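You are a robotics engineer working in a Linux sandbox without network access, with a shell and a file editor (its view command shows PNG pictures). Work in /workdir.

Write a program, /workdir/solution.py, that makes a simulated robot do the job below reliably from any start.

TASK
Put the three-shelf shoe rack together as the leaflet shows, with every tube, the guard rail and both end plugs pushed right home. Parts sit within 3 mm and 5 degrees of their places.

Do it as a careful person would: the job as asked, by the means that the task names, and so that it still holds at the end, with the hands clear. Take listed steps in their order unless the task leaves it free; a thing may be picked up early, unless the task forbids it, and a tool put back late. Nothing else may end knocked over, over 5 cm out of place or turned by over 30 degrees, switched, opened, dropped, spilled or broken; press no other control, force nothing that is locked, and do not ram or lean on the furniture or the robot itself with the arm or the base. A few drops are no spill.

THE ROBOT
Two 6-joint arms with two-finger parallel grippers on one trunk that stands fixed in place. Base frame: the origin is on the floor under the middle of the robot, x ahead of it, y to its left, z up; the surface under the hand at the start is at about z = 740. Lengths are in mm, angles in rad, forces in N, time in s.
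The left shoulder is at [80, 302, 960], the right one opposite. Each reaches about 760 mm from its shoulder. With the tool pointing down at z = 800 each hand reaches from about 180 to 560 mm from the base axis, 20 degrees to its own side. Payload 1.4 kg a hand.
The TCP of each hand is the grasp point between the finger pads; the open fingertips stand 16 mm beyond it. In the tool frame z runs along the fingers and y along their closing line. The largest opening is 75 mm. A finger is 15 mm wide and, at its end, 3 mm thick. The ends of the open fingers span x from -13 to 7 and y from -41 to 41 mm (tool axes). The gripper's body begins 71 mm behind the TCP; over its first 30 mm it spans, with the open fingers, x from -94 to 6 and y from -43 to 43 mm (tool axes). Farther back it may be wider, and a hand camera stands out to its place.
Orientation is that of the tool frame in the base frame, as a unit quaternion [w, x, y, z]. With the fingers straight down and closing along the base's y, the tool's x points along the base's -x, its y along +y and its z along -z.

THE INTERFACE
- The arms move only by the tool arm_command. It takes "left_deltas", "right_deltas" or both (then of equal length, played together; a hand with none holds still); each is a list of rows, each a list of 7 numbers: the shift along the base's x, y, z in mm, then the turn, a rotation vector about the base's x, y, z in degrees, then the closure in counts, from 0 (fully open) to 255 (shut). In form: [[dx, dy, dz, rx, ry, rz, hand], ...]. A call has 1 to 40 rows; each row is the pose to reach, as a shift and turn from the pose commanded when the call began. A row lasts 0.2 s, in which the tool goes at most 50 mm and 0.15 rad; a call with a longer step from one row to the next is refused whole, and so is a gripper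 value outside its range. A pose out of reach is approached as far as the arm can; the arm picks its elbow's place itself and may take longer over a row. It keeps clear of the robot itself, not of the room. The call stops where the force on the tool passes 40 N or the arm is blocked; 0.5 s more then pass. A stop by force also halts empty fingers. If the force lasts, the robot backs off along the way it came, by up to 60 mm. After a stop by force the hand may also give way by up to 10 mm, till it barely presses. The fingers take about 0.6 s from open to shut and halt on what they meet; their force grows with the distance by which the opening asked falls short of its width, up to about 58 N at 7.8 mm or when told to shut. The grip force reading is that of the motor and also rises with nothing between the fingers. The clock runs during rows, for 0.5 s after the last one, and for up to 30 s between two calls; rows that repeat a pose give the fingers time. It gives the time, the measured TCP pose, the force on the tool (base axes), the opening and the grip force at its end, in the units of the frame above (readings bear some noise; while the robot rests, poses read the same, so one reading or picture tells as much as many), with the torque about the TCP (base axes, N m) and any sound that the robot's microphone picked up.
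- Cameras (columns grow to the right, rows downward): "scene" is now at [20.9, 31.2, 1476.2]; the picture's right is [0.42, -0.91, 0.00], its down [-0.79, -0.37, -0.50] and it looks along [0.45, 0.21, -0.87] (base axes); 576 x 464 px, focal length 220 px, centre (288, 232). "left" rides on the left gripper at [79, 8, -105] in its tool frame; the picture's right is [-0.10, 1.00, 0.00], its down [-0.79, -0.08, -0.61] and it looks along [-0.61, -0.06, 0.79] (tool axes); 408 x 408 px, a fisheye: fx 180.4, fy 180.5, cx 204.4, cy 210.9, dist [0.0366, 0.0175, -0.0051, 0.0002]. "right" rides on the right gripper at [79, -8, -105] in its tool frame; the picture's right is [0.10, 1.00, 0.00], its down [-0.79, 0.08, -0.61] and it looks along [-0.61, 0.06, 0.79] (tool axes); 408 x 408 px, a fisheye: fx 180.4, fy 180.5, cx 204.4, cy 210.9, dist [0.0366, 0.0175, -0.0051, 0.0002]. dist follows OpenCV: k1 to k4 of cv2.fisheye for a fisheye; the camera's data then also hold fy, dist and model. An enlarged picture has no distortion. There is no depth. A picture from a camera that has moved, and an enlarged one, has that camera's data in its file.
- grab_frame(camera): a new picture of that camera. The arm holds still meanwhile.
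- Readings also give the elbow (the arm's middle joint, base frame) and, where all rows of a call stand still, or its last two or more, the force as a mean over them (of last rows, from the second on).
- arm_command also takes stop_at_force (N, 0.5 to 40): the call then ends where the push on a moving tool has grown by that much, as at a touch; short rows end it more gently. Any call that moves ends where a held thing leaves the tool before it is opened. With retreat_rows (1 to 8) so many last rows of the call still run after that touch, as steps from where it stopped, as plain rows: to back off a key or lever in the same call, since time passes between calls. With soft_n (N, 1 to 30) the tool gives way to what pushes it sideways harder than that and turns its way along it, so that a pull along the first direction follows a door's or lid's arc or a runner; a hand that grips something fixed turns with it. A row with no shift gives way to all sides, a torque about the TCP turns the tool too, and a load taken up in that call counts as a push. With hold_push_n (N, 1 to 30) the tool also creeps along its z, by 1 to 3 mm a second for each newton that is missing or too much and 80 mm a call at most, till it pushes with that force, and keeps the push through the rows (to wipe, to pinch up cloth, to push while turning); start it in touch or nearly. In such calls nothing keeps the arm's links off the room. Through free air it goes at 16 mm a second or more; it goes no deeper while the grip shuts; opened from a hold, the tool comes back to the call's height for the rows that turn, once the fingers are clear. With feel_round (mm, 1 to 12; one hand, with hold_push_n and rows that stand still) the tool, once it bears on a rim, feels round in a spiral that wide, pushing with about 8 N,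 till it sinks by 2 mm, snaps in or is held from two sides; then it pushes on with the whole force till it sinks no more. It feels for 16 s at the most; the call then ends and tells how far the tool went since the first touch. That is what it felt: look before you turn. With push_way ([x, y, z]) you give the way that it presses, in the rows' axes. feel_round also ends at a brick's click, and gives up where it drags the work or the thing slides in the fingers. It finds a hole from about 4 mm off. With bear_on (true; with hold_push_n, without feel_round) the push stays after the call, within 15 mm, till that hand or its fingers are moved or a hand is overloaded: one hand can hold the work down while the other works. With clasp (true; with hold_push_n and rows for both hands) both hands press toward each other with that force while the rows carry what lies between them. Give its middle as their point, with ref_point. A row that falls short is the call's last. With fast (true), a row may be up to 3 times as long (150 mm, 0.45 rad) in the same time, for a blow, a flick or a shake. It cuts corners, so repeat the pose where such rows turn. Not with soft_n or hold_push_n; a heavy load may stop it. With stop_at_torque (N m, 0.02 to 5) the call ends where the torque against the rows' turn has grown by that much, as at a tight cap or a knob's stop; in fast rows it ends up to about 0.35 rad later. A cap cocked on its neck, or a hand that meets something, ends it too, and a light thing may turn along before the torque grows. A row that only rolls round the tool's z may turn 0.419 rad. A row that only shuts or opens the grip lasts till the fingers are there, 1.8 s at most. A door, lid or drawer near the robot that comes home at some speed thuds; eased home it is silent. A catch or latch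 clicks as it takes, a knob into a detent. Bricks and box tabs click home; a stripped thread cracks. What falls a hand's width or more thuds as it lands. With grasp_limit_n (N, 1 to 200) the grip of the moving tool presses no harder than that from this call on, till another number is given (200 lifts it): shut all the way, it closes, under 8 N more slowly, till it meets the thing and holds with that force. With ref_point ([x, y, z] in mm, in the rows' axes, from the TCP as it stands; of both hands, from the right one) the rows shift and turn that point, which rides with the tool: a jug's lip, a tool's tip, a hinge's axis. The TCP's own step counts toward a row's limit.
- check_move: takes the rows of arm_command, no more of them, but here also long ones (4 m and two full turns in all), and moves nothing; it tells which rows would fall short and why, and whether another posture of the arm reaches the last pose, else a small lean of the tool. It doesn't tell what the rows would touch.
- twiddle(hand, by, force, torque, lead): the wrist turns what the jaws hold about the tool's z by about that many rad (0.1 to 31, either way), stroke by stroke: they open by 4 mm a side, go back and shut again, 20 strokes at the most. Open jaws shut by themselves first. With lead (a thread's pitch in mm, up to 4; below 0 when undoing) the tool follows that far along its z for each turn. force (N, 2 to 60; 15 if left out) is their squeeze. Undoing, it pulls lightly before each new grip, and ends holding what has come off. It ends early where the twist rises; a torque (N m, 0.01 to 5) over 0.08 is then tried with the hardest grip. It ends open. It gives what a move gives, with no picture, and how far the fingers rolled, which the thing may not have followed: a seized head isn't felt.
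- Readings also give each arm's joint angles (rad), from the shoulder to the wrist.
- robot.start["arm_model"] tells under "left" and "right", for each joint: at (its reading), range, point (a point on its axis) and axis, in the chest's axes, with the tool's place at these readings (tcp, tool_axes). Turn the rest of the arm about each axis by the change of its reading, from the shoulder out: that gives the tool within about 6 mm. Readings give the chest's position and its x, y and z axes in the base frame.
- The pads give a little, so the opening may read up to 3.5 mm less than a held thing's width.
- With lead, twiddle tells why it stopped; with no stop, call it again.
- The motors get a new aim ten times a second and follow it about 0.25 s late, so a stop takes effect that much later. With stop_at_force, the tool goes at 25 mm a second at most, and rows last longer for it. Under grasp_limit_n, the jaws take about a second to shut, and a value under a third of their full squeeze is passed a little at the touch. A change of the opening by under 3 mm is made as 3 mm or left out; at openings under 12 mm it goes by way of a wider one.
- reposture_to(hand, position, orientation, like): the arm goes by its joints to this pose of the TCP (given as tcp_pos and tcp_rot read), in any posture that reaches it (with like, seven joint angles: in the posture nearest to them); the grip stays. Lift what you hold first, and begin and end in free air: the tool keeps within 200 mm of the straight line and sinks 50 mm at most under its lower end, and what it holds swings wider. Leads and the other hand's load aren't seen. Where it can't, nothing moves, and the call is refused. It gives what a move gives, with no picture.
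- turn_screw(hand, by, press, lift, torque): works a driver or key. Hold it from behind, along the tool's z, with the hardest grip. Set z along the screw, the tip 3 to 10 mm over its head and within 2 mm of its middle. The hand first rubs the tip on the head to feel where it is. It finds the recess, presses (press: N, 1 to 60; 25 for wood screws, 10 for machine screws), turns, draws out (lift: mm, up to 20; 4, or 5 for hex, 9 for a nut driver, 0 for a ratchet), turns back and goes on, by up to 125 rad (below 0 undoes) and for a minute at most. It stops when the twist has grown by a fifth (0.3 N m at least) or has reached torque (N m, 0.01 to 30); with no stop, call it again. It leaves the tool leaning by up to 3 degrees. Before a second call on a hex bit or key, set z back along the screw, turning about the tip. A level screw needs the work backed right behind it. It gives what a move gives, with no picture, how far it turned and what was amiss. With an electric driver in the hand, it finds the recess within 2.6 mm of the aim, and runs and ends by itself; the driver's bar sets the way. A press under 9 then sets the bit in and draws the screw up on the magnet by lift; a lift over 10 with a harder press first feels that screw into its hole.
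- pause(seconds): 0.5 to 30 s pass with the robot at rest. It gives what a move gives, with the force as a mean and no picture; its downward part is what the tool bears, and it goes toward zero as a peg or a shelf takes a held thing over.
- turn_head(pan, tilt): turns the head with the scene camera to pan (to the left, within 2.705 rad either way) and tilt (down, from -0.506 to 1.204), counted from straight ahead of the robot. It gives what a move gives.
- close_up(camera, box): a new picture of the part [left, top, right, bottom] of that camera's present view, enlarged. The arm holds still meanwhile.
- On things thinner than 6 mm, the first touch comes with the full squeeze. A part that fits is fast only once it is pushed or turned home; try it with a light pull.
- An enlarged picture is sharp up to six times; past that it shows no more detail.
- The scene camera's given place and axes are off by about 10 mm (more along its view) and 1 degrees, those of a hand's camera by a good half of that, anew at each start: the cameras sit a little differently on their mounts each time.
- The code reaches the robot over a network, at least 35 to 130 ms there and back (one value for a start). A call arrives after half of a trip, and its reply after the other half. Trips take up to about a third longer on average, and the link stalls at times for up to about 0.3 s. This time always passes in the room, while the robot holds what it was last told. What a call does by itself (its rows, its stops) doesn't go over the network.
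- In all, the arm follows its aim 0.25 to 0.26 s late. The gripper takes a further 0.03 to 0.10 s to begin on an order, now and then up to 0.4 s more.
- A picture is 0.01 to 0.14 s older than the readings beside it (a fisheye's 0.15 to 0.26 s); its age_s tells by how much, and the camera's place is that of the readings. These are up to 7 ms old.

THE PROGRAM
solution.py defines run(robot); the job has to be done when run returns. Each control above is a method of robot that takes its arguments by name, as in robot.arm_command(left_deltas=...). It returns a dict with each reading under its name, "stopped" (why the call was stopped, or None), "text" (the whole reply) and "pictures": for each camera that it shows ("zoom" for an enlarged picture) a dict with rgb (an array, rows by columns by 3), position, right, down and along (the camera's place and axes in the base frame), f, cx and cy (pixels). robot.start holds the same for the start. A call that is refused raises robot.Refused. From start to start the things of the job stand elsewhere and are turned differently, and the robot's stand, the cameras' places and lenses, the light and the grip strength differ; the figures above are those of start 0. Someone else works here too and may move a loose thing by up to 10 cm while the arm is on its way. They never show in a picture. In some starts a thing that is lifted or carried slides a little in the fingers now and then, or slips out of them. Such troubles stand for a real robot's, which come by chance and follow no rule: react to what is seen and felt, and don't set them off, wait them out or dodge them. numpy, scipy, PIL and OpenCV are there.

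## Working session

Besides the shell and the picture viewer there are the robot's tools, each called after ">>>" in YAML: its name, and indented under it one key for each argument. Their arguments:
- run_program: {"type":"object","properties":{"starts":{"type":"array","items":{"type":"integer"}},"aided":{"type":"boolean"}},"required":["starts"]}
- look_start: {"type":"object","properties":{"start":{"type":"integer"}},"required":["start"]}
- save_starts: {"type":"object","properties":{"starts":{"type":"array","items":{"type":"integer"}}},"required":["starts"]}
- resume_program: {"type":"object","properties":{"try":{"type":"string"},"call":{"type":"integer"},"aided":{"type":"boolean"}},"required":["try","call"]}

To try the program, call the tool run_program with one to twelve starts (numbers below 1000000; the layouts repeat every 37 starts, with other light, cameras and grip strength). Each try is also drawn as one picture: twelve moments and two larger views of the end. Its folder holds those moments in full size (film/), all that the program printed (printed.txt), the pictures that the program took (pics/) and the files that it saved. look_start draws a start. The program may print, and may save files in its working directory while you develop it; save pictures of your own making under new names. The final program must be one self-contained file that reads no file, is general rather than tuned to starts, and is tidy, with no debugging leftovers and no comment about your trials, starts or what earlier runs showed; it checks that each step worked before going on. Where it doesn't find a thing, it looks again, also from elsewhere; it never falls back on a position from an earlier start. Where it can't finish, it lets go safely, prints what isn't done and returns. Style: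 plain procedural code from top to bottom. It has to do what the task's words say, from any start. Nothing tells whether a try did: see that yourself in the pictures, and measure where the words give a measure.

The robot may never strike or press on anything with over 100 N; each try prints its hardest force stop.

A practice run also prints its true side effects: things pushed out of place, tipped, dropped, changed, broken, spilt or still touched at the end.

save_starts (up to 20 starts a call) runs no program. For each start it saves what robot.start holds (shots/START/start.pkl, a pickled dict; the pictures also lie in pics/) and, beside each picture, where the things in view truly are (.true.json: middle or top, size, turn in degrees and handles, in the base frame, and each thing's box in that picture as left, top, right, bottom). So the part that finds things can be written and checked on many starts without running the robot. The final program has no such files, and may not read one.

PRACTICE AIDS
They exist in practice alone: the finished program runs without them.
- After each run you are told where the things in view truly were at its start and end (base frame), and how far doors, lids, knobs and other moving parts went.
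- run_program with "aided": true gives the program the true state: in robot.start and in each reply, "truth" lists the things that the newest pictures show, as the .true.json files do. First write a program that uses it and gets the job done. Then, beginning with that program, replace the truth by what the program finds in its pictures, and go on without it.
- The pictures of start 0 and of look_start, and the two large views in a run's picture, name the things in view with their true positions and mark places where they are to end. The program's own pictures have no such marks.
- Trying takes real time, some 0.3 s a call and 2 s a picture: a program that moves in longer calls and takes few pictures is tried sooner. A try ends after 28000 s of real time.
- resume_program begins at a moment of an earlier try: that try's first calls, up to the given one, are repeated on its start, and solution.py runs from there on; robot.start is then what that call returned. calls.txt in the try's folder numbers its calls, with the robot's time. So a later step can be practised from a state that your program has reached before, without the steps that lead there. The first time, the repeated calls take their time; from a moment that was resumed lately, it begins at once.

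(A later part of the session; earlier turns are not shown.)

```bash
cd /workdir && sed -n 481,900p src/steps.py
```

```text
        note('insert', e, put(where('left'), tip) - mouth)  # DEV
        if depth > 6:
            line('left', shift(z=-SOCKET_DEPTH - 1) @ at_mouth, 5, touch=True)
            bear_down('left', 12)
            depth = mouth[2] - put(where('left'), tip)[2]
            note('  deeper', put(where('left'), tip) - mouth)  # DEV
            if abs(depth - SOCKET_DEPTH) < 5.5:
                return
        line('left', shift(z=12) @ at_mouth, 8)
        line('left', beside_socket(level, k) @ shift(z=-SOCKET_DEPTH) @ at_mouth, 8)
    raise Failed('a tube does not go into its socket')


def take_tube(level, k):
    n, G, depth = plan_tube(level, k)
    T = S['tubes'][n]
    grip('left', T, G, shift(z=depth + 24) @ G, 24, TUBE_WIDTH, lambda: rod_is_there(T, TUBE_RADIUS, [('tube', n)]))
    del S['tubes'][n]
    take_up('left', T, TUBE_LOAD)
    line('left', shift(z=35) @ where('left'), 12)
    line('left', shift(z=TUBE_LENGTH + 20) @ G, 30)


def place_tube(level, k):
    if not S['left']['held']:
        take_tube(level, k)
    place, _ = tube_seating(level, k, inv(S['left']['held']['pose']), -1.5)
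    if place is None:
        put_down('left')
        raise Failed('a tube is held so that it cannot be seated')
    travel('left', beside_socket(level, k) @ place)
    insert_tube(level, k)
    line('left', shift(z=0.5) @ where('left'), 5, touch=True)
    let_go('left', 24)
    S['posts'].append((level, k))
    map_things()
    back_off('left')


def see_post(level, k):
    """Where the top of the tube in socket k is, if that shows, and whether its shaft shows."""
    T, skip = post_top(level, k), [('post', level, k), *named('wall')]
    picture = close_view('scene', put(T, [[0, 0, 0], [0, 0, -60]]), 20)
    belief = dict(T=T, cov=spread([2, 2, 0.05], 0.3))
    top = belief['T'][:3, 3] if see_mouth(belief, picture, np.zeros(3), TUBE_MOUTH, skip) else None
    shaft = see_sides(belief, picture, [0, 0, -8], [0, 0, -40], TUBE_RADIUS, skip)
    told('post', belief, T)  # DEV
    return top, shaft


def count_posts(level):
    """Bring up to date which sockets of a shelf hold a tube."""
    for k in range(4):
        top, shaft = see_post(level, k)
        if top is not None and shaft and (level, k) not in S['posts']:
            S['posts'].append((level, k))
        if top is None and not shaft and (level, k) in S['posts']:
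            S['posts'].remove((level, k))
    map_things()


def place_tubes(level):
    for k in [k for end in ends_from_right(level) for k in end_sockets(level, end)[::-1]]:
        if (level, k) not in S['posts']:
            place_tube(level, k)
    park('left')
    see_rack()
    count_posts(level)
    if len(S['posts']) < 4 * level + 4:
        raise Failed('a tube does not stand in its socket')


# ---------------------------------------------------------------- the panels

PANEL_LOAD = 0.6, np.array([0, 0, -60.0]), np.insert(grid(-112, 112, -112, -10, 17).reshape(-1, 3)[:, [0, 2, 1]], 3, 10, axis=1)
NEAR_SLEEVE, FAR_SLEEVE = np.array([-HALF_WIDTH, 0, 0]), np.array([HALF_WIDTH, 0, 0])
SLEEVE_DOWN = np.array([0, 0, -PANEL_HEIGHT])
SLEEVE_WIDTH = (12.0, 17.0)
PANEL_HOVER = 22.0
SLEEVE_APPROACH = shift(z=-42)


def panel_between(near, far):
    """Pose of an upright panel whose sleeves' lower ends are at these points."""
    return flat(*(near + far) / 2 - SLEEVE_DOWN, np.arctan2(*(far - near)[1::-1]))


def see_standing_panel(n):
    """Exact pose of a panel on the board, which may lean."""
    T, skip = S['panels'][n], named('panel')
    picture = close_view('scene', put(T, [NEAR_SLEEVE, FAR_SLEEVE, NEAR_SLEEVE + SLEEVE_DOWN]), 20)
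    belief = dict(T=T, cov=spread([2, 2, 0.5], [4, 0.1, 1]))
    seen = [see_mouth(belief, picture, sleeve, SLEEVE_MOUTH, skip) for sleeve in (NEAR_SLEEVE, FAR_SLEEVE)]
    see_sides(belief, picture, NEAR_SLEEVE - 12 * UP, NEAR_SLEEVE - 100 * UP, SLEEVE_RADIUS, list(S['boxes']))
    told('standing', belief, T)  # DEV
    if not any(seen):
        raise Failed('a panel is no longer where it was')
    return belief['T']


def plan_panel(seat):
    """Which panel to take, and the tool's pose in its frame, for a panel that is to sit at `seat`.
    The outer panels go first: only the inner ones allow the flat grip that the upper level needs."""
    hover = shift(z=TUBE_LENGTH - SOCKET_DEPTH + PANEL_HOVER) @ seat
    rows = [T[0, 3] for T in S['panels']]
    wanted = (min if len(rows) == 3 else max)(rows, default=0)

    def rate(option, least):
        n, G = option
        T = S['panels'][n]
        placing = ease('left', [hover @ G, seat @ G, seat @ G @ shift(z=-45)], 26, skip=named('post'), least=least)
        return min(placing, ease('left', [T @ G, T @ G @ SLEEVE_APPROACH, shift(z=38) @ T @ G], 22, skip=named('panel'), least=least)) if placing > least else -9

    grips = [(abs(pitch - 45) / 300 + depth / 400 - yaw / 100, tool(NEAR_SLEEVE - depth * UP, yaw, pitch) @ shift(z=yaw / 4))
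             for pitch in range(20, 70, 5) for depth in (13, 35, 50, 62) for yaw in (0, -6, -11, -15)]
    best, worth = easiest([(cost + abs(wanted - T[0, 3]) / 80, (n, G)) for n, T in enumerate(S['panels']) for cost, G in grips], rate, -0.5)
    if best is None:
        raise Failed('no panel is found that can be brought to the rack')
    note('plan panel', best[0], np.degrees(np.arcsin(-best[1][2, 2])), np.degrees(np.arctan2(best[1][1, 2], best[1][0, 2])), best[1][:3, 3], worth)  # DEV
    return best


def far_sleeve_shows(T, q):
    """1 if, with the panel at T and the left arm in this posture, the arm hides nothing round the far sleeve from the scene camera."""
    centres, radii = balls('left', q, S['left']['gap'], None)
    sight = np.linspace(S['scene'][:3, 3], put(T, [FAR_SLEEVE - 8 * UP, FAR_SLEEVE + SLEEVE_DOWN]), 60).reshape(-1, 3)
    return min(1, (cdist(sight, centres) - radii).min() / 22)


def far_sleeve_in_sight():
    """Points along the held panel's far sleeve that the hand's camera sees past the near sleeve and the fingers."""
    T, camera = held_at('left'), camera_of('left')[:3, 3]
    centres, radii = (v[FIRST_FINGER_BALL:FIRST_LOAD_BALL] for v in present_balls('left'))
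    aside = put(inv(T), camera)[1]
    points = np.linspace(FAR_SLEEVE - 115 * UP, FAR_SLEEVE - 8 * UP, 16)
    sight = np.linspace(camera, put(T, points + [0, np.copysign(SLEEVE_RADIUS, aside), 0]), 60)
    free = (np.linalg.norm(sight[:, :, None] - centres, axis=3) > radii).all((0, 2))
    points = points[np.cumprod(free) > 0]
    return points if abs(aside) > 20 and len(points) > 8 else points[:0]


def see_far_sleeve(belief, whole=None):
    """Work the far sleeve's outer edge into a belief about the held panel, from a camera that shows it."""
    T, points = belief['T'], far_sleeve_in_sight()
    if far_sleeve_shows(T, S['left']['q']) > 0.5:
        whole = whole or close_view('scene', put(T, [FAR_SLEEVE, FAR_SLEEVE + SLEEVE_DOWN]), 40)
        if see_cloth_edge(belief, whole, FAR_SLEEVE - 115 * UP, FAR_SLEEVE - 8 * UP, SLEEVE_RADIUS):
            return True
    return len(points) > 0 and see_cloth_edge(belief, close_view('left', put(T, points), 40), points[0], points[-1], SLEEVE_RADIUS)


def see_held_panel(mouth=None):
    """Measure how the panel lies in the fingers. With `mouth`, measure it against that top of a tube."""
    T, skip = held_at('left'), named('post')
    near_end = put(T, NEAR_SLEEVE + SLEEVE_DOWN)
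    close = close_view('left', [near_end if mouth is None else mouth, near_end + 62 * UP], 14)
    whole = close_view('scene', put(T, [NEAR_SLEEVE - 30 * UP, FAR_SLEEVE, NEAR_SLEEVE + SLEEVE_DOWN, FAR_SLEEVE + SLEEVE_DOWN]), 36)
    if mouth is not None:
        sight_mouth('left', close, mouth, TUBE_MOUTH)
    belief = held_belief('left', [2.5, 2, 2.5], [1, 1.5, 1])
    belief['cov'] += carried(spread(0, [0, 0, 3]), shift(HALF_WIDTH))
    T = belief['T']  # DEV
    see_sides(belief, close, NEAR_SLEEVE - 115 * UP, NEAR_SLEEVE - 60 * UP, SLEEVE_RADIUS, skip, 0.5)
    see_end(belief, close, NEAR_SLEEVE + SLEEVE_DOWN, -UP, SLEEVE_RADIUS, skip)
    add_arm_doubt(belief, 'left')
    see_sides(belief, whole, NEAR_SLEEVE - 115 * UP, NEAR_SLEEVE - 12 * UP, SLEEVE_RADIUS, skip, 0.5)
    see_end(belief, whole, NEAR_SLEEVE + SLEEVE_DOWN, -UP, SLEEVE_RADIUS, skip)
    see_far_sleeve(belief, whole)
    told('panel', belief, T, NEAR_SLEEVE + SLEEVE_DOWN, FAR_SLEEVE + SLEEVE_DOWN)  # DEV
    seen_held('left', belief['T'])
    held_truth('panel', [0, 0, -61])  # DEV


def see_panel_twist():
    """Measure how far the held panel has turned about its near sleeve. Says how far that puts the far one off."""
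    T = held_at('left')
    belief = dict(T=T, cov=carried(spread(0.1, [0.1, 0.1, 3]), shift(HALF_WIDTH)))
    see_far_sleeve(belief)
    seen_held('left', belief['T'])
    told('twist', belief, T, FAR_SLEEVE + SLEEVE_DOWN)  # DEV
    return np.linalg.norm(put(belief['T'], FAR_SLEEVE) - put(T, FAR_SLEEVE))


def bring_panel_to(hover):
    """Carry the held panel to `hover`. If the hand would hide its far sleeve there, it is shown to the scene camera on the way."""
    arm = S['left']

    def rate(T, least):
        G = tool_for('left', T)
        return min(ease('left', [G], arm['gap'], arm['held'], least=least), far_sleeve_shows(T, joints_for('left', G, 2)[0]))

    shown, worth = easiest([(abs(angle) / 300 + abs(y) / 1000 + x / 1000, shift(-x, y) @ about(put(hover, NEAR_SLEEVE), np.radians(angle) * UP) @ hover)
                            for angle in range(-45, 16, 15) for x in (0, 40) for y in range(0, 321, 80)], rate)
    note('show panel', twist(inv(hover) @ shown), worth)  # DEV
    if not len(far_sleeve_in_sight()) and far_sleeve_shows(hover, reach('left', tool_for('left', hover))) < 0.7 and worth > 0:
        travel('left', tool_for('left', shown))
        see_held_panel()
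    travel('left', tool_for('left', hover))


def sleeve_misses(near, far):
    """Where the lower ends of the held panel's sleeves are, from the tops of their tubes."""
    return put(held_at('left'), [NEAR_SLEEVE + SLEEVE_DOWN, FAR_SLEEVE + SLEEVE_DOWN]) - [near, far]


def thread_far_sleeve(near, far, upright, tilted):
    """With the near sleeve on its tube, lower the far one, trying round about till it goes down. Says whether it did."""
    for ahead, aside in ((0, 0), (0, 0), (0, 3.5), (0, -3.5), (2.5, 0), (-2.5, 0), (0, 7), (0, -7)):
        tried = shift(*ahead * upright[:3, 0]) @ about(near, aside / (2 * HALF_WIDTH) * UP)
        for _ in range(3):
            off = see_panel_twist()
            settle('left', tool_for('left', shift(z=-10) @ tried @ tilted), put(S['left']['held']['pose'], FAR_SLEEVE + SLEEVE_DOWN), (1.5, 3), 2)
            if off < 4:
                break
        line('left', tool_for('left', shift(z=-20) @ tried @ upright), 3, touch=True)
        note('panel down', ahead, aside, sleeve_misses(near, far).ravel())  # DEV
        depths = -sleeve_misses(near, far)[:, 2]
        if depths.min() > 10 or depths[0] < 7:
            see_panel_twist()
            return depths.min() > 10 and np.linalg.norm(sleeve_misses(near, far)[1, :2]) < 5.5
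        line('left', tool_for('left', shift(z=-10) @ tried @ tilted), 5)
    return False


def slide_panel_on(near, far):
    """Thread the held panel's sleeves over two tubes, the near one first."""
    upright = panel_between(near, far)
    tilted = about(near, upright[:3, 1] * -0.075) @ upright
    for _ in range(4):
        bring_panel_to(shift(z=PANEL_HOVER) @ upright)
        see_held_panel(near)
        tip = put(S['left']['held']['pose'], NEAR_SLEEVE + SLEEVE_DOWN)
        line('left', tool_for('left', shift(z=6) @ tilted), 8)
        e = settle('left', tool_for('left', shift(z=4) @ tilted), tip, within=(0.6, 2))
        note('panel above', e, sleeve_misses(near, far).ravel())  # DEV
        line('left', tool_for('left', shift(z=-11) @ tilted), 3, touch=True)
        note('near sleeve', sleeve_misses(near, far).ravel())  # DEV
        if sleeve_misses(near, far)[0, 2] < -6 and thread_far_sleeve(near, far, upright, tilted):
            return
        note('MISHAP panel goes up again')  # DEV
        line('left', shift(z=PANEL_HOVER - sleeve_misses(near, far)[:, 2].min()) @ where('left'), 8)
    raise Failed('a panel does not go over its tubes')


def panel_seat(level, end):
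    return panel_between(*[socket(level, k) for k in end_sockets(level, end)])


def see_wall(level, end):
    """Pose of the panel at one end of a shelf, and for each sleeve whether it is right down round its tube."""
    T, skip = panel_seat(level, end), list(S['boxes'])
    picture = close_view('scene', put(T, [NEAR_SLEEVE, FAR_SLEEVE, NEAR_SLEEVE + SLEEVE_DOWN]), 25)
    belief = dict(T=T, cov=carried(spread([0.7, 0.7, 3], [0.3, 0.3, 2.5]), shift(HALF_WIDTH)))
    see_end(belief, picture, NEAR_SLEEVE + SLEEVE_DOWN, -UP, SLEEVE_RADIUS, skip)
    down = belief['T'][2, 3] < T[2, 3] + 4.5
    see_sides(belief, picture, 0.8 * NEAR_SLEEVE, 0.88 * FAR_SLEEVE, 1.5, skip, 0.7)
    rims = []
    for top in put(T, [NEAR_SLEEVE, FAR_SLEEVE]):
        front = flat(*top, np.arctan2(*(S['scene'][:3, 3] - top)[1::-1]))
        rims.append(blueness(picture, put(front, grid(5.5, 7.5, -3.5, 3.5, 1, 0.5))))
    note('  rims', np.array(rims))  # DEV
    told('wall', belief, T, NEAR_SLEEVE, FAR_SLEEVE)  # DEV
    return belief['T'], [down and rim > 0.25 for rim in rims]


def lift_panel(T, G, skip):
    """Take the panel at T by its near sleeve and lift it off what it stands on."""
    grip('left', T, T @ G, T @ G @ SLEEVE_APPROACH, 22, SLEEVE_WIDTH, lambda: rod_is_there(T @ shift(*NEAR_SLEEVE), SLEEVE_RADIUS, skip))
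    take_up('left', T, PANEL_LOAD)
    line('left', shift(z=35) @ T @ G, 10)
    rise('left', TUBE_LENGTH - SOCKET_DEPTH + PANEL_HOVER - 35, 25)


def tube_tops(level, end):
    """The tops of the near and the far tube at one end of a shelf."""
    seen = [(see_post(level, k)[0], post_top(level, k)[:3, 3]) for k in end_sockets(level, end)]
    return [planned if top is None else top for top, planned in seen]


def place_panel(level, end):
    near, far = tube_tops(level, end)
    if not S['left']['held']:
        n, G = plan_panel(panel_seat(level, end))
        lift_panel(see_standing_panel(n), G, named('panel'))
        del S['panels'][n]
    for _ in range(3):
        map_things()
        G = inv(S['left']['held']['pose'])
        slide_panel_on(near, far)
        line('left', tool_for('left', shift(z=-3) @ panel_seat(level, end)), 15, touch=True)
        note('panel seated', (put(held_at('left'), [NEAR_SLEEVE, FAR_SLEEVE]) - put(panel_seat(level, end), [NEAR_SLEEVE, FAR_SLEEVE])).ravel())  # DEV
        let_go('left', 26)
        S['walls'].append((level, end))
        map_things()
        back_off('left')
        park('left')
        see_rack()
        T, sleeves_down = see_wall(level, end)
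        if all(sleeves_down):
            return
        note('MISHAP panel is not down', sleeves_down)  # DEV
        near, far = tube_tops(level, end)
        S['walls'].remove((level, end))
        lift_panel(T, G, named('wall') + named('post'))
    raise Failed('a panel does not go over both its tubes')


def place_panels(level):
    for end in ends_from_right(level):
        if (level, end) not in S['walls']:
            place_panel(level, end)


# ---------------------------------------------------------------- the upper shelves

def see_loose_shelf(n):
    """Bring a loose shelf's pose up to date. Says how far it has moved."""
    old = S['loose'][n]
    new = find_shelf_near(old)
    S['loose'][n] = new
    map_things()
    return np.linalg.norm(put(new, SOCKETS) - put(old, SOCKETS), axis=1).max()


def see_held_shelf(hand, rough=False):
    T = see_shelf(held_at(hand), spread(12, 3), rough)
    if T is None and not rough:
        return see_held_shelf(hand, True)
    if T is not None:
        note('held shelf', twist(inv(held_at(hand)) @ T) * [1, 1, 1, 57.3, 57.3, 57.3])  # DEV
        seen_held(hand, T)
    return T is not None


def shelf_seat(level):
    return shift(z=PITCH) @ S['rack'][level - 1]


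def corner_misses(T, target):
    return put(T, SOCKETS) - put(target, SOCKETS)


def lift_shelf(hand, G):
    """Take the next loose shelf by an end bar and lift it off the table."""
    T = S['loose'][0]
    grip(hand, T, T @ G, shift(z=40) @ T @ G, 28, BAR_WIDTH, lambda: see_loose_shelf(0) < 3)
    del S['loose'][0]
    take_up(hand, T, SHELF_LOAD)
    line(hand, tool_for(hand, shift(z=3) @ T), 2)
    line(hand, tool_for(hand, shift(z=60) @ T), 12)
    see_held_shelf(hand, True)


def giving_grips(T, end, least):
    """The grips by which the right hand can lift a shelf at T and leave room on that end bar for the left one."""
    side = np.sign(S['rack'][0][0, 1])
    return [G for G in (bar_grip(end, side, 72, 70), bar_grip(end, side, 70, 76))
            if ease('right', [T @ G, shift(z=120) @ T @ G], 28, skip=[('loose', 0)]) > least]


def push_shelf_out(end):
    """Push the next loose shelf away from the robot's trunk, with the right hand's shut fingers in the slot beside an end bar."""
    T = S['loose'][0]
    by = next((by for by in range(15, 66, 5) if giving_grips(shift(by) @ T, end, 0.7)), 0)
    tip = put(T, [end * (HALF_LENGTH - 11.5), 0, -17])
    options = [(lean / 100 + abs(pitch - 80) / 300, about(tip, [0, np.radians(lean), 0]) @ tool(tip, 90, pitch) @ shift(z=-FINGER_CORNER[2]))
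               for lean in (20, 25, 30, 35) for pitch in (70, 80, 90)]
    G, worth = easiest(options, lambda G, least: ease('right', [shift(z=35) @ G, G, shift(by) @ G], 0, skip=[('loose', 0)], least=least), -0.5)
    if G is None or not by:
        raise Failed('neither hand can take the shelf')
    note('push shelf', by, G[:3, 2], worth)  # DEV
    fingers('right', 0)
    travel('right', shift(z=35) @ G)
    if see_loose_shelf(0) < 3:
        settle('right', shift(z=16) @ G)
        line('right', G, 4, touch=True)
        note('  in slot', where('right')[:3, 3] - G[:3, 3])  # DEV
        line('right', shift(by + 4) @ G, 4, touch=True)
        line('right', shift(by - 6, 0, 50) @ G, 10)
        S['loose'][0] = shift(by) @ T
    park('right')
    see_loose_shelf(0)


def fetch_shelf(grips, rate_placing):
    """Lift the next loose shelf with the right hand and pass it to the left one, on the same end bar."""
    side = np.sign(S['rack'][0][0, 1])
    end = min((-1, 1), key=lambda end: np.linalg.norm(put(S['loose'][0], [end * HALF_LENGTH, 0, 0]) - S['right']['point'][0]))
    if not giving_grips(S['loose'][0], end, 0):
        push_shelf_out(end)
    takings = [easiest([(cost, G) for cost, G in grips if G[0, 3] * end > 0 and side * G[1, 3] == along], rate_placing, 0)[0] for along in (-70, -60)]
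    giving, plan = plan_hand_over(giving_grips(S['loose'][0], end, 0), [(G, shift(y=-10 * side, z=35) @ G) for G in takings if G is not None], SHELF_LOAD, 28)
    lift_shelf('right', giving)
    hand_over(*plan, 28, BAR_WIDTH, see_held_shelf, shift(z=RIM_Z - TABLE_Z))


def lower_shelf(level):
    """Set the held shelf on the four tubes below it, so that every corner goes down."""
    seat = shelf_seat(level)
    above = shift(z=SOCKET_DEPTH + 6) @ seat
    for _ in range(3):
        for _ in range(5):
            see_held_shelf('left')
            misses = corner_misses(held_at('left'), above)
            note('shelf misses', misses.T.ravel())  # DEV
            if np.abs(misses[:, :2]).max() < 1.5 and np.abs(misses[:, 2]).max() < 3:
                break
            line('left', tool_for('left', above), min(8, 0.5 + np.abs(misses).max() / 3))
        line('left', tool_for('left', shift(z=8) @ seat), 2.5, touch=True)
        S['left']['held']['weight'] = 0
        line('left', tool_for('left', shift(z=-6) @ seat), 2.5, touch=True)
        see_held_shelf('left')
        misses = corner_misses(held_at('left'), seat)
        note('shelf down', misses.T.ravel())  # DEV
        if misses[:, 2].max() < 10:
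            return
        line('left', tool_for('left', shift(z=15) @ above), 4)
    raise Failed('a shelf does not go onto its tubes')
```

```bash
cd /workdir && sed -n 901,1336p src/steps.py; cat src/dev.py
```

```text
def take_shelf(hover, seat):
    if not S['loose']:
        raise Failed('a shelf is not to be found')
    see_loose_shelf(0)
    T = S['loose'][0]
    grips = [(abs(along + 30) / 400 + abs(pitch - 40) / 300, bar_grip(end, np.sign(seat[0, 1]), along, pitch)) for end in (-1, 1)
             for along in range(-70, 40, 10) for pitch in range(15, 66, 3) if (along + 106) * np.tan(np.radians(pitch)) > 17]

    def rate_placing(G, least):
        return ease('left', [hover @ G, seat @ G], 28, least=least)

    def rate_direct(G, least):
        return min(rate_placing(G, least), ease('left', [T @ G, shift(z=60) @ T @ G], 28, skip=[('loose', 0), 'table'], least=least))

    G, worth = easiest(grips, rate_direct, -0.3)
    if G is not None: note('shelf grip', twist(G), np.degrees(np.arcsin(-G[2, 2])), worth)  # DEV
    if G is None:
        fetch_shelf(grips, rate_placing)
    else:
        lift_shelf('left', G)


def seat_shelf(level):
    """Check that every corner of a shelf is right down on its tube, and press on one that is not."""
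    for _ in range(4):
        park('left')
        T = see_shelf(S['rack'][level], spread(10, 2))
        if T is None:
            raise Failed('a shelf is not where it was put')
        heights = corner_misses(T, S['rack'][level])[:, 2]
        note('shelf sits', corner_misses(T, S['rack'][level]).T.ravel())  # DEV
        if heights.max() < 2.5:
            return
        press_on(put(T, SOCKETS[heights.argmax()]), 15)
    raise Failed('a shelf does not go right down')


def place_shelf(level):
    if len(S['rack']) == level:
        seat = shelf_seat(level)
        hover = shift(z=SOCKET_DEPTH + 30) @ seat
        if not S['left']['held']:
            take_shelf(hover, seat)
        travel('left', tool_for('left', hover), 22)
        lower_shelf(level)
        let_go('left', 28)
        S['rack'].append(seat)
        map_things()
        draw_away('left', 35 * UP - 20 * where('left')[:3, 2], 12)
    seat_shelf(level)


# ---------------------------------------------------------------- the guard rail

RAIL_LOAD = 0.6, np.array([0, 0, -10.0]), np.array([[x, 0, 0, 8.0] for x in range(-200, 201, 20)]
                                                   + [[end * HALF_LENGTH, 0, z, 8] for end in (-1, 1) for z in range(-70, 0, 15)])
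RAIL_TIPS = np.array([[-HALF_LENGTH, 0, -RAIL_HEIGHT], [HALF_LENGTH, 0, -RAIL_HEIGHT]])
HOLDER_WIDTH = (12.0, 26.0)


def see_rail(belief, lowest, skip):
    """Work the rail's bar, and its legs down to `lowest` under it, into a belief. Gives the picture of each leg that was seen."""
    pictures = [None, None]
    for n in (1, 0):
        tip, top = RAIL_TIPS[n], RAIL_TIPS[n] * [1, 1, 0]
        picture = close_view('scene', put(belief['T'], [top, tip - 15 * UP, 0.5 * top]), 25)
        see_sides(belief, picture, 0.45 * top, 0.85 * top, TUBE_RADIUS, skip)
        if see_sides(belief, picture, top - 30 * UP, top - (lowest - 2) * UP, TUBE_RADIUS, skip):
            pictures[n] = picture
            if lowest == RAIL_HEIGHT:
                see_end(belief, picture, tip, -UP, TUBE_RADIUS, skip, plain=True)
    return pictures


def see_held_rail(hand):
    belief = held_belief(hand, 2.5, 1.5)
    T = belief['T']  # DEV
    pictures = see_rail(belief, RAIL_HEIGHT, named('rack'))
    told('held rail', belief, T, *RAIL_TIPS)  # DEV
    seen_held(hand, belief['T'])
    return pictures


def far_sockets():
    return np.array([socket(2, end_sockets(2, end)[1]) for end in ends_from_right(2)])


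def rail_seat(mouths):
    return flat(*mouths.mean(0) + (RAIL_HEIGHT - SOCKET_DEPTH) * UP, np.arctan2(*(mouths[1] - mouths[0])[1::-1]))


def insert_rail():
    mouths, taken = far_sockets(), S['left']['held']
    for _ in range(4):
        for _ in range(5):
            S['left']['held'] = taken
            for mouth, picture in zip(mouths, see_held_rail('left')):
                seen, score = find_ring(picture, picture['from'], mouth, 5, *SOCKET_MOUTH[:3]) if picture else (mouth, 0)
                note('  mouth', seen - mouth, score)  # DEV
                mouth[:] = seen if score > SOCKET_MOUTH[3] else mouth
            seat = rail_seat(mouths)
            above = shift(z=SOCKET_DEPTH + 8) @ seat
            misses = put(held_at('left'), RAIL_TIPS) - put(above, RAIL_TIPS)
            note('rail misses', misses.ravel())  # DEV
            if np.abs(misses[:, :2]).max() < 1.5 and np.abs(misses[:, 2]).max() < 3.5:
                break
            line('left', tool_for('left', above), min(8, 0.5 + np.abs(misses).max() / 3))
        line('left', tool_for('left', shift(z=4) @ seat), 2.5, touch=True)
        depths = (mouths - put(held_at('left'), RAIL_TIPS))[:, 2]
        note('rail half', (put(held_at('left'), RAIL_TIPS) - mouths).ravel())  # DEV
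        if depths.min() > 3:
            line('left', tool_for('left', shift(z=-8) @ seat), 4, touch=True)
            press('left', -5 * UP, hold=2)
            note('rail down', (put(held_at('left'), RAIL_TIPS) - mouths).ravel())  # DEV
            return
        line('left', tool_for('left', shift(z=6) @ above), 5)
    raise Failed('the rail does not go into its sockets')


def see_standing_rail(*doubt):
    """Bring the pose of the rail on the board up to date. Says how far it has moved."""
    old = S['rail']
    belief = dict(T=old, cov=spread(*doubt))
    seen = see_rail(belief, RAIL_HEIGHT - 20, ['rail'])
    told('rail stands', belief, old)  # DEV
    if not any(seen):
        raise Failed('the rail is not to be seen')
    S['rail'] = belief['T']
    map_things()
    return np.linalg.norm(S['rail'][:3, 3] - old[:3, 3])


def slide_board():
    """Draw the board a little away from the robot's trunk by one of its empty tube holders."""
    by, middle = S['slide'], np.mean(S['board'][2:])
    options = [(abs(p[1] - middle) / 300 + abs(pitch - 75) / 300, tool([*p, BOARD_Z + 21], heading, pitch))
               for p in S['holders'] for heading in range(-90, 91, 15) for pitch in range(55, 91, 10)]
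    G, worth = easiest(options, lambda G, least: ease('left', [G, shift(z=40) @ G, shift(by, 0, 40) @ G], 36, skip=['board'], least=least), -0.5)
    if G is None:
        raise Failed('the rail stands too near to the robot')
    note('slide board', G[:3, 3], G[:3, 2], worth)  # DEV
    grip('left', G, G, shift(z=40) @ G, 36, HOLDER_WIDTH, lambda: True)
    before, S['slide'] = where('left'), 0
    settle('left', shift(by) @ before, within=(3, 3), tries=2, pace=3)
    line('left', where('left'), touch=True)
    moved = (where('left') - before)[:2, 3]
    note('  slid', moved, S['left']['gap'])  # DEV
    S['rail'], S['board'] = shift(*moved) @ S['rail'], S['board'] + np.repeat(moved, 2)
    map_things()
    fingers('left', 36)
    rise('left', 40, 12)
    park('left')


def plan_rail_lift():
    """Grip of the right hand on the bar of the standing rail, or None."""
    T = S['rail']
    picks = [(along / 600 + abs(pitch - 60) / 300, tool([-along, 0, 0], 0, pitch)) for along in range(110, 171, 15) for pitch in range(40, 91, 10)]
    return easiest(picks, lambda G, least: ease('right', [T @ G, shift(z=100) @ T @ G], 26, skip=['rail'], least=least), 0.2 if S['slide'] else -1)[0]


def take_rail(hover, seat):
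    """Lift the rail with the right hand and pass it to the left one, which takes the middle of its bar."""
    if S['rail'] is None:
        raise Failed('the rail is not to be found')
    if S['slide'] and plan_rail_lift() is None:
        slide_board()
    see_standing_rail([12, 7, 1], [1.5, 0.1, 2])
    T, giving = S['rail'], plan_rail_lift()
    if giving is None:
        raise Failed('the rail is out of reach')
    grips = [(abs(pitch - 10) / 300 + beyond / 100, tool(np.zeros(3), -90, pitch, 90) @ shift(z=-beyond)) for pitch in (0, 5, 10, 15) for beyond in (0, 5)]
    taking, worth = easiest(grips, lambda G, least: ease('left', [hover @ G, seat @ G], 26, least=least), -99)
    note('rail grips', twist(taking), worth, giving[:3, 3], np.degrees(np.arcsin(-giving[2, 2])))  # DEV
    giving, plan = plan_hand_over([giving], [(taking, taking @ shift(z=-45))], RAIL_LOAD, 26)
    grip('right', T, T @ giving, shift(z=40) @ T @ giving, 26, TUBE_WIDTH, lambda: see_standing_rail([12, 3, 1], [1.5, 0.1, 1]) < 5)
    S['rail'] = None
    take_up('right', T, RAIL_LOAD)
    line('right', tool_for('right', shift(z=35) @ T), 8)
    rise('right', 70, 20)
    hand_over(*plan, 26, TUBE_WIDTH, see_held_rail, rigid(turn([np.pi / 2, 0, 0]), 16 * UP))


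def guard_heights():
    """How far the bar of the rail on the rack is above its seat, at either end."""
    seat, heights = rail_seat(far_sockets()), []
    for top in RAIL_TIPS * [1, 1, 0]:
        belief = dict(T=seat, cov=spread([0.1, 0.5, 6], [1, 1, 0.1]))
        if not see_sides(belief, close_view('scene', put(seat, [top, 0.45 * top]), 30), 0.45 * top, 0.85 * top, TUBE_RADIUS, list(S['boxes']), 0.5):
            S['guard'] = None
            raise Failed('the rail does not stand on the rack')
        told('guard', belief, seat, 0.65 * top)  # DEV
        heights.append(put(belief['T'], 0.65 * top)[2] - seat[2, 3])
    return np.array(heights)


def place_rail():
    see_rack()
    if S['guard'] is None:
        seat = rail_seat(far_sockets())
        hover = shift(z=SOCKET_DEPTH + 16) @ seat
        if not S['left']['held']:
            take_rail(hover, seat)
        travel('left', tool_for('left', hover), 25)
        insert_rail()
        line('left', shift(z=0.5) @ where('left'), 5, touch=True)
        let_go('left', 26)
        S['guard'] = seat
        map_things()
        back_off('left')
    for _ in range(4):
        park('left')
        see_rack()
        heights = guard_heights()
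        if heights.max() < 2:
            return
        note('MISHAP rail is not down', heights)  # DEV
        press_on(put(S['guard'], [0.3 * RAIL_TIPS[heights.argmax(), 0], 0, heights.mean() + TUBE_RADIUS]), 8)
    raise Failed('the rail does not go right down')


# ---------------------------------------------------------------- the plugs

PLUG_LOAD = 0.05, np.zeros(3), np.array([[0, 0, -8, 8.0], [0, 0, -20, 5]])
PLUG_TIP = np.array([0, 0, -PLUG_LENGTH])
PLUG_STEM = PLUG_LENGTH - PLUG_HEAD
PLUG_WIDTH = (12.5, 15.6)


def plug_seating(mouth, pitch, least=-9.0):
    """Best tool pose that seats a plug, held at this pitch, in the socket at `mouth`, and its worth."""
    out, view = bearing('left', mouth), np.degrees(np.arctan2(*(mouth - S['scene'][:3, 3])[1::-1]))
    places = [(abs(yaw) / 300 + max(0, 30 - abs(out + yaw - view)) / 100, corner_at(mouth + 2 * UP, out + yaw, pitch)) for yaw in range(-48, 49, 12)]
    return easiest(places, lambda G, least: ease('left', [G, shift(z=PLUG_STEM + 14) @ G], 28, skip=named('rack'), least=least), least)


def plan_plug(T, mouth):
    """Tool pose that grips the plug at T by its head, so that it can be seated at `mouth`."""
    plans = {}

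    def rate(pitch, least):
        picks = [(abs(yaw) / 400, corner_at(T[:3, 3] - (PLUG_HEAD - 2) * UP, bearing('left', T[:3, 3]) + yaw, pitch)) for yaw in range(-75, 76, 15)]
        plans[pitch], picking = easiest(picks, lambda G, least: ease('left', [G, shift(z=30) @ G], 28, skip=['board'], least=least), least)
        place, placing = plug_seating(mouth, pitch, least)
        return -9 if plans[pitch] is None or place is None else min(picking, placing)

    pitch, worth = easiest([(abs(pitch - 48) / 300, pitch) for pitch in range(33, 76, 3)], rate, -0.3)
    if pitch is None:
        raise Failed('no plug can be brought to a socket')
    note('plan plug', pitch, worth)  # DEV
    return plans[pitch]


def see_standing_plug(T):
    belief = dict(T=T, cov=spread([2.5, 2.5, 0.01], 0.01))
    seen = see_plug(belief, close_view('scene', [T[:3, 3]], 25), list(S['boxes']))
    told('plug', belief, T)  # DEV
    return belief['T'] if seen else T


def plug_is_there(T):
    """Check a standing plug with the hand's camera, and let the arm learn from it."""
    picture = close_view('left', put(T, [[0, 0, 0], PLUG_TIP]), 16)
    belief = dict(T=T, cov=spread(2.7, 0.01))
    there = see_plug(belief, picture, ['board'])
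    if there:
        learn_point('left', picture, put(T, -PLUG_HEAD * UP), put(belief['T'], -PLUG_HEAD * UP))
    told('there', belief, T)  # DEV
    return there


def see_plug_over(mouth):
    """Measure the held plug against a socket, with the hand's camera and the scene camera."""
    top = held_at('left')[:3, 3]
    near, far = close_view('left', [mouth - 3 * UP, top], 14), close_view('scene', [mouth, top], 16)
    sight_mouth('left', near, mouth, SOCKET_MOUTH)
    belief = held_belief('left', [1.5, 1, 2], [0.5, 3, 0.5])
    T = belief['T']  # DEV
    see_plug_tip(belief, near)
    see_end(belief, near, -PLUG_HEAD * UP, -UP, PLUG_RADIUS, named('rack'))
    add_arm_doubt(belief, 'left')
    see_plug_tip(belief, far)
    told('held plug', belief, T, PLUG_TIP)  # DEV
    seen_held('left', belief['T'])
    held_truth('plug', [0, 0, -12.5])  # DEV


def insert_plug(mouth):
    for offset in ((0, 0), (0, 0), (2, 0), (-2, 0), (0, 2), (0, -2)):
        see_plug_over(mouth)
        tip = put(S['left']['held']['pose'], PLUG_TIP)
        at_mouth = shift(*mouth + [*offset, 0] - put(where('left'), tip)) @ where('left')
        line('left', shift(z=7) @ at_mouth, 5)
        e = settle('left', shift(z=5) @ at_mouth, tip)
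        line('left', shift(z=-PLUG_STEM - 4) @ at_mouth, 3, touch=True)
        way = put(where('left'), tip) - mouth
        note('insert', e, way)  # DEV
        if way[2] < -4 and np.hypot(*way[:2]) < 5.5:
            return
        line('left', shift(z=14 - way[2]) @ where('left'), 6)
        line('left', shift(z=14) @ at_mouth, 6)
    raise Failed('a plug does not go into its socket')


def take_plug(mouth):
    if not S['plugs']:
        raise Failed('a plug is not to be found')
    n = int(np.argmin([misses_at(T) for T in S['plugs']]))
    T = see_standing_plug(S['plugs'][n])
    G = plan_plug(T, mouth)
    grip('left', T, G, shift(z=30) @ G, 28, PLUG_WIDTH, lambda: plug_is_there(T))
    del S['plugs'][n]
    take_up('left', T, PLUG_LOAD)
    line('left', shift(z=30) @ where('left'), 8)


def plug_height(mouth):
    """How far the plug in a socket is above its seat, or None if none shows there."""
    T = shift(*mouth + PLUG_HEAD * UP)
    picture = close_view('scene', [mouth, T[:3, 3]], 22)
    belief = dict(T=T, cov=spread([0.7, 0.7, 4], 0.01))
    seen = see_plug(belief, picture, list(S['boxes']))
    head, sleeve = sample(picture, put(picture['from'], mouth + np.multiply.outer([[3, 5, 7, 9], [-14, -18, -22, -26]], UP)))[0].max(2)
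    note('  dark', head, sleeve)  # DEV
    told('cap', belief, T)  # DEV
    return belief['T'][2, 3] - T[2, 3] if seen and np.median(head) < 0.6 * np.median(sleeve) else None


def place_plug(end):
    k = end_sockets(2, end)[0]
    if not S['left']['held']:
        take_plug(socket(2, k))
    place, _ = plug_seating(socket(2, k), np.degrees(np.arcsin(-S['left']['held']['pose'][2, 2])), -99)
    travel('left', shift(z=PLUG_STEM + 14) @ place)
    insert_plug(socket(2, k))
    line('left', shift(z=0.5) @ where('left'), 5, touch=True)
    let_go('left', 28)
    line('left', shift(z=25) @ place, 8)
    height = 0
    for force in (10, 15, 22):
        press_on(socket(2, k) + (PLUG_HEAD + height) * UP, force)
        park('left')
        see_rack()
        height = plug_height(socket(2, k))
        if height is None:
            break
        if height < 2:
            return S['caps'].append(end)
    raise Failed('a plug does not sit in its socket')


def place_plugs():
    S['plugs'] = find_plugs(board_pictures(), S['board'], 2 - len(S['caps']) - in_hand(PLUG_LOAD))
    for end in ends_from_right(2):
        if end not in S['caps']:
            place_plug(end)


# ---------------------------------------------------------------- the whole job

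def clear_hands():
    """Take both hands out of the way, opening an empty one that is close to something."""
    for hand in ('right', 'left'):
        arm = S[hand]
        if hand == 'right' and arm['held']:
            put_down(hand)
        if not arm['held'] and clearance(hand, arm['q'], arm['gap']) < 25 or not arm['held'] and arm['closure'] == 255:
            fingers(hand, 30)
            back_off(hand, 50)
        park(hand)


def find_loose_shelves():
    """Look for the shelves that are neither in the rack nor in a hand."""
    count = 3 - len(S['rack']) - in_hand(SHELF_LOAD)
    if count:
        guesses = [T for T in search_print(whole_view('scene'), RIM_Z) if off_rack(T[:3, 3])]
        found = [see_shelf_on(T, RIM_Z, rough=True) for T in guesses[:count]]
        S['loose'] = sorted((levelled(T) for T in found if T is not None), key=lambda T: -T[1, 3])


def take_stock():
    """After a mishap, look anew where everything is."""
    clear_hands()
    see_rack()
    level = len(S['rack']) - 1
    find_loose_shelves()
    if level < 2:
        count_posts(level)
        look_at_board()
    elif S['guard'] is None and not in_hand(RAIL_LOAD):
        nearest = max(S['board'][0] - 100, PLATE_EDGE + S['left']['x'][FOOT][0] + 25)
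        found = find_bar(board_pictures(), (nearest, S['board'][1] + 10), np.mean(S['board'][2:]) - 13)
        S['rail'] = S['rail'] if found is None else found
    map_things()


def carry_out(step, *arguments):
    """Work at a step of the leaflet, taking stock after every mishap."""
    for attempt in range(6):
        try:
            if attempt:
                take_stock()
            return step(*arguments)
        except Exception as mishap:
            note('MISHAP', mishap if isinstance(mishap, Failed) else traceback.format_exc())  # DEV
            last = mishap
    raise last


def run(robot):
    S.update(robot=robot, lenses=robot.start['pictures'], boxes={}, chance=np.random.default_rng(0))
    for hand in ('left', 'right'):
        start_arm(hand)
    steps = [('the base shelf', bring_base_near),
             ('the lower tubes', place_tubes, 0), ('the lower panels', place_panels, 0), ('the middle shelf', place_shelf, 1),
             ('the upper tubes', place_tubes, 1), ('the upper panels', place_panels, 1), ('the top shelf', place_shelf, 2),
             ('the guard rail', place_rail), ('the end plugs', place_plugs)]
    try:
        get_ready()
        check('ready')  # DEV
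        while steps:
            carry_out(*steps[0][1:])
            check(steps[0][0].split(' ', 1)[1].replace(' ', '_'))  # DEV
            del steps[0]
        print('The rack is put together.')
    except Exception as mishap:
        note('STOP', mishap if isinstance(mishap, Failed) else traceback.format_exc())  # DEV
        print(f"Stopped, as {mishap}. Not done: {', '.join(step[0] for step in steps)}.")
    for hand in ('left', 'right'):
        try:
            if S[hand]['held']:
                put_down(hand)
            park(hand)
        except Exception as mishap:
            print(f'The {hand} hand stays where it is, as {mishap}.')

# ---------------------------------------------------------------- DEV
import pickle, time, traceback, copy as _copy
np.set_printoptions(precision=2, suppress=True, linewidth=200)
DEV = dict(n=0, log=[], t=0.0, trace=[], truth={}, sees=[], marks=[], last='')
PLAIN = ('t', '_tcp_pos', '_tcp_rot', '_contact_force', '_torque', '_finger_gap', '_grip_force', '_joint angles', '_elbow', 'chest position', 'chest axes', 'head pan, tilt', 'truth')
def note(*a):
    DEV['trace'].append(f"[{DEV['n']} {DEV['t']:.0f}s] " + ' '.join(f'{v:.2f}' if isinstance(v, (float, np.floating)) else str(v) for v in a))
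def record(name, arguments, reply):
    DEV['n'] += 1; DEV['t'] = reply.get('t', DEV['t']); DEV['reply'] = reply
    e = dict(n=DEV['n'], name=name, args={k: v for k, v in arguments.items() if 'deltas' not in k})
    if reply.get('pictures'):
        p = list(reply['pictures'].values())[0]
        e['pic'] = {k: v for k, v in p.items() if k != 'rgb'}; e['pic']['eye'] = arguments.get('camera')
        try: e['C'] = eye(arguments['camera']); e['tool'] = {h: where(h) for h in ('left', 'right')}
        except Exception: pass
    if reply.get('truth'):
        e['truth'] = reply['truth']; DEV['truth'] = reply['truth']
    if 'left_tcp_pos' in reply:
        e['rows'] = {k: v[-1] for k, v in arguments.items() if 'deltas' in k}; e['cmd0'] = {h: S[h]['command'] for h in ('left', 'right') if h in S}
        e['r'] = {k: v for k, v in reply.items() if k not in ('pictures', 'text', 'truth')}
        ex = [l for l in reply['text'].split('\n') if l.split(':')[0].replace('left', '').replace('right', '') not in PLAIN and 'joints allow' not in l and 'mean force' not in l and 'stops so far' not in l]
        if ex or reply['stopped']: note('  !', name, reply['stopped'], ex)
    DEV['log'].append(e)
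def state(tag, h='left'):
    r = DEV['reply']
    note(tag, h, where(h)[:3, 3], 'lag', chain(h, S[h]['q'])[0][:3, 3] - S[h]['command'][:3, 3], 'F', np.array(r.get(h + '_mean force', S[h]['force'])), 'T', r.get(h + '_torque'), 'gap', S[h]['gap'], 'pitch', np.degrees(np.arcsin(-where(h)[2, 2])))
def truth(name, near=None):
    T = DEV['truth']; T = T['things'] if isinstance(T, dict) else T
    T = [t for t in T if name in t['name']]
    if near is not None: T = sorted(T, key=lambda t: np.linalg.norm(np.subtract(t['centre'][:len(near)], near)))[:1]
    return T
def tr(name, near):
    for t in truth(name, near): note('   TRUE', t['name'], t['centre'], 'yaw', t['yaw'], 'tilt', t['tilt'], t['foot_top_z'])
def dump(tag='state'):
    pickle.dump(({k: v for k, v in S.items() if k != 'robot'}, DEV['n']), open(tag + '.pkl', 'wb'))
def restore(robot, path):
    s, n = pickle.load(open(path, 'rb')); S.update(s); S['robot'] = robot; DEV['n'] = n; S.setdefault('chance', np.random.default_rng(0))
    for h in ('left', 'right'): S[h]['lengths'] = arm_lengths(S[h])
    if 'pictures' not in robot.start or 'arm_model' not in robot.start or len(robot.start['pictures']) < 3:
        robot.start['pictures'] = S['lenses']
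def finish():
    open('trace.txt', 'w').write('\n'.join(DEV['trace']) + '\n'); pickle.dump(DEV['log'], open('log.pkl', 'wb'))
    try: dump('end')
    except Exception: pass
def run(robot):
    DEV['truth'] = robot.start.get('truth') or {}
    try: main(robot)
    except Exception:
        note(traceback.format_exc()); print(traceback.format_exc()[-600:])
    finally: finish()
def true_frame():
    """table-from-true, from the three shelves"""
    A = np.array([T[:2, 3] for T in S['rack'] + S['loose']]); B = np.array([truth('shelf', a)[0]['centre'][:2] for a in A])
    a, b = (A - A.mean(0)) @ [1, 1j], (B - B.mean(0)) @ [1, 1j]
    R = turn([0, 0, np.angle((a * b.conj()).sum())])
    S['true'] = rigid(R, np.r_[A.mean(0), 0] - R @ np.r_[B.mean(0), 0])
    note('true frame', twist(S['true']), put(S['true'], np.c_[B, B[:, 0] * 0])[:, :2] - A)
def true_at(name, near):
    near = put(inv(S['true']), np.r_[near, 0][:3])[:len(near)]
    t = (truth(name, near) + [dict(name='none', centre=[0, 0, 0], yaw=0, tilt=0, foot_top_z=0)])[0]
    return put(S['true'], t['centre']), t
def trt(name, near):
    p, t = true_at(name, near); note('   TRUE', t['name'], p, 'yaw', t['yaw'] + np.degrees(yaw_of(S['true'])), 'tilt', t['tilt'], t['foot_top_z'])
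def knobs():
    return eval(open('/workdir/tmp/knobs.txt').read())
def told(tag, belief, T, *points):
    points = points or [np.zeros(3)]
    note(tag, '|'.join(DEV['sees']), 'turn', np.degrees(twist(inv(T) @ belief['T'])[3:]), *[f"moved {put(belief['T'], p) - put(T, p)} sd {np.sqrt(np.diag(point_doubt(belief, p))).round(1)}" for p in points])
    DEV['sees'] = []
    if DEV['log']: DEV['log'][-1].setdefault('told', []).append((tag, belief['T'], T))
def held_truth(name, centre):
    if DEV['truth'] and 'true' in S:
        T = held_at('left'); p, t = true_at(name, put(T, centre))
        note('   TRUE held', name, p - put(T, centre), 'tilt', t['tilt'], 'believed', np.degrees(np.arccos(min(1, T[2, 2]))))
def check(tag):
    if DEV['truth'] and tag == 'ready': true_frame()
    dump(tag); note('CHECK', tag, 'at call', DEV['n'], 'real', round(time.time() - DEV['t0']))
def go_on(robot, path, first):
    restore(robot, path)
    steps = [('base_shelf', bring_base_near), ('lower_tubes', place_tubes, 0), ('lower_panels', place_panels, 0), ('middle_shelf', place_shelf, 1),
             ('upper_tubes', place_tubes, 1), ('upper_panels', place_panels, 1), ('top_shelf', place_shelf, 2), ('guard_rail', place_rail), ('end_plugs', place_plugs)]
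    for s in steps[first] if isinstance(first, slice) else steps[first:]:
        carry_out(*s[1:]); check(s[0])
DEV['t0'] = time.time()
```

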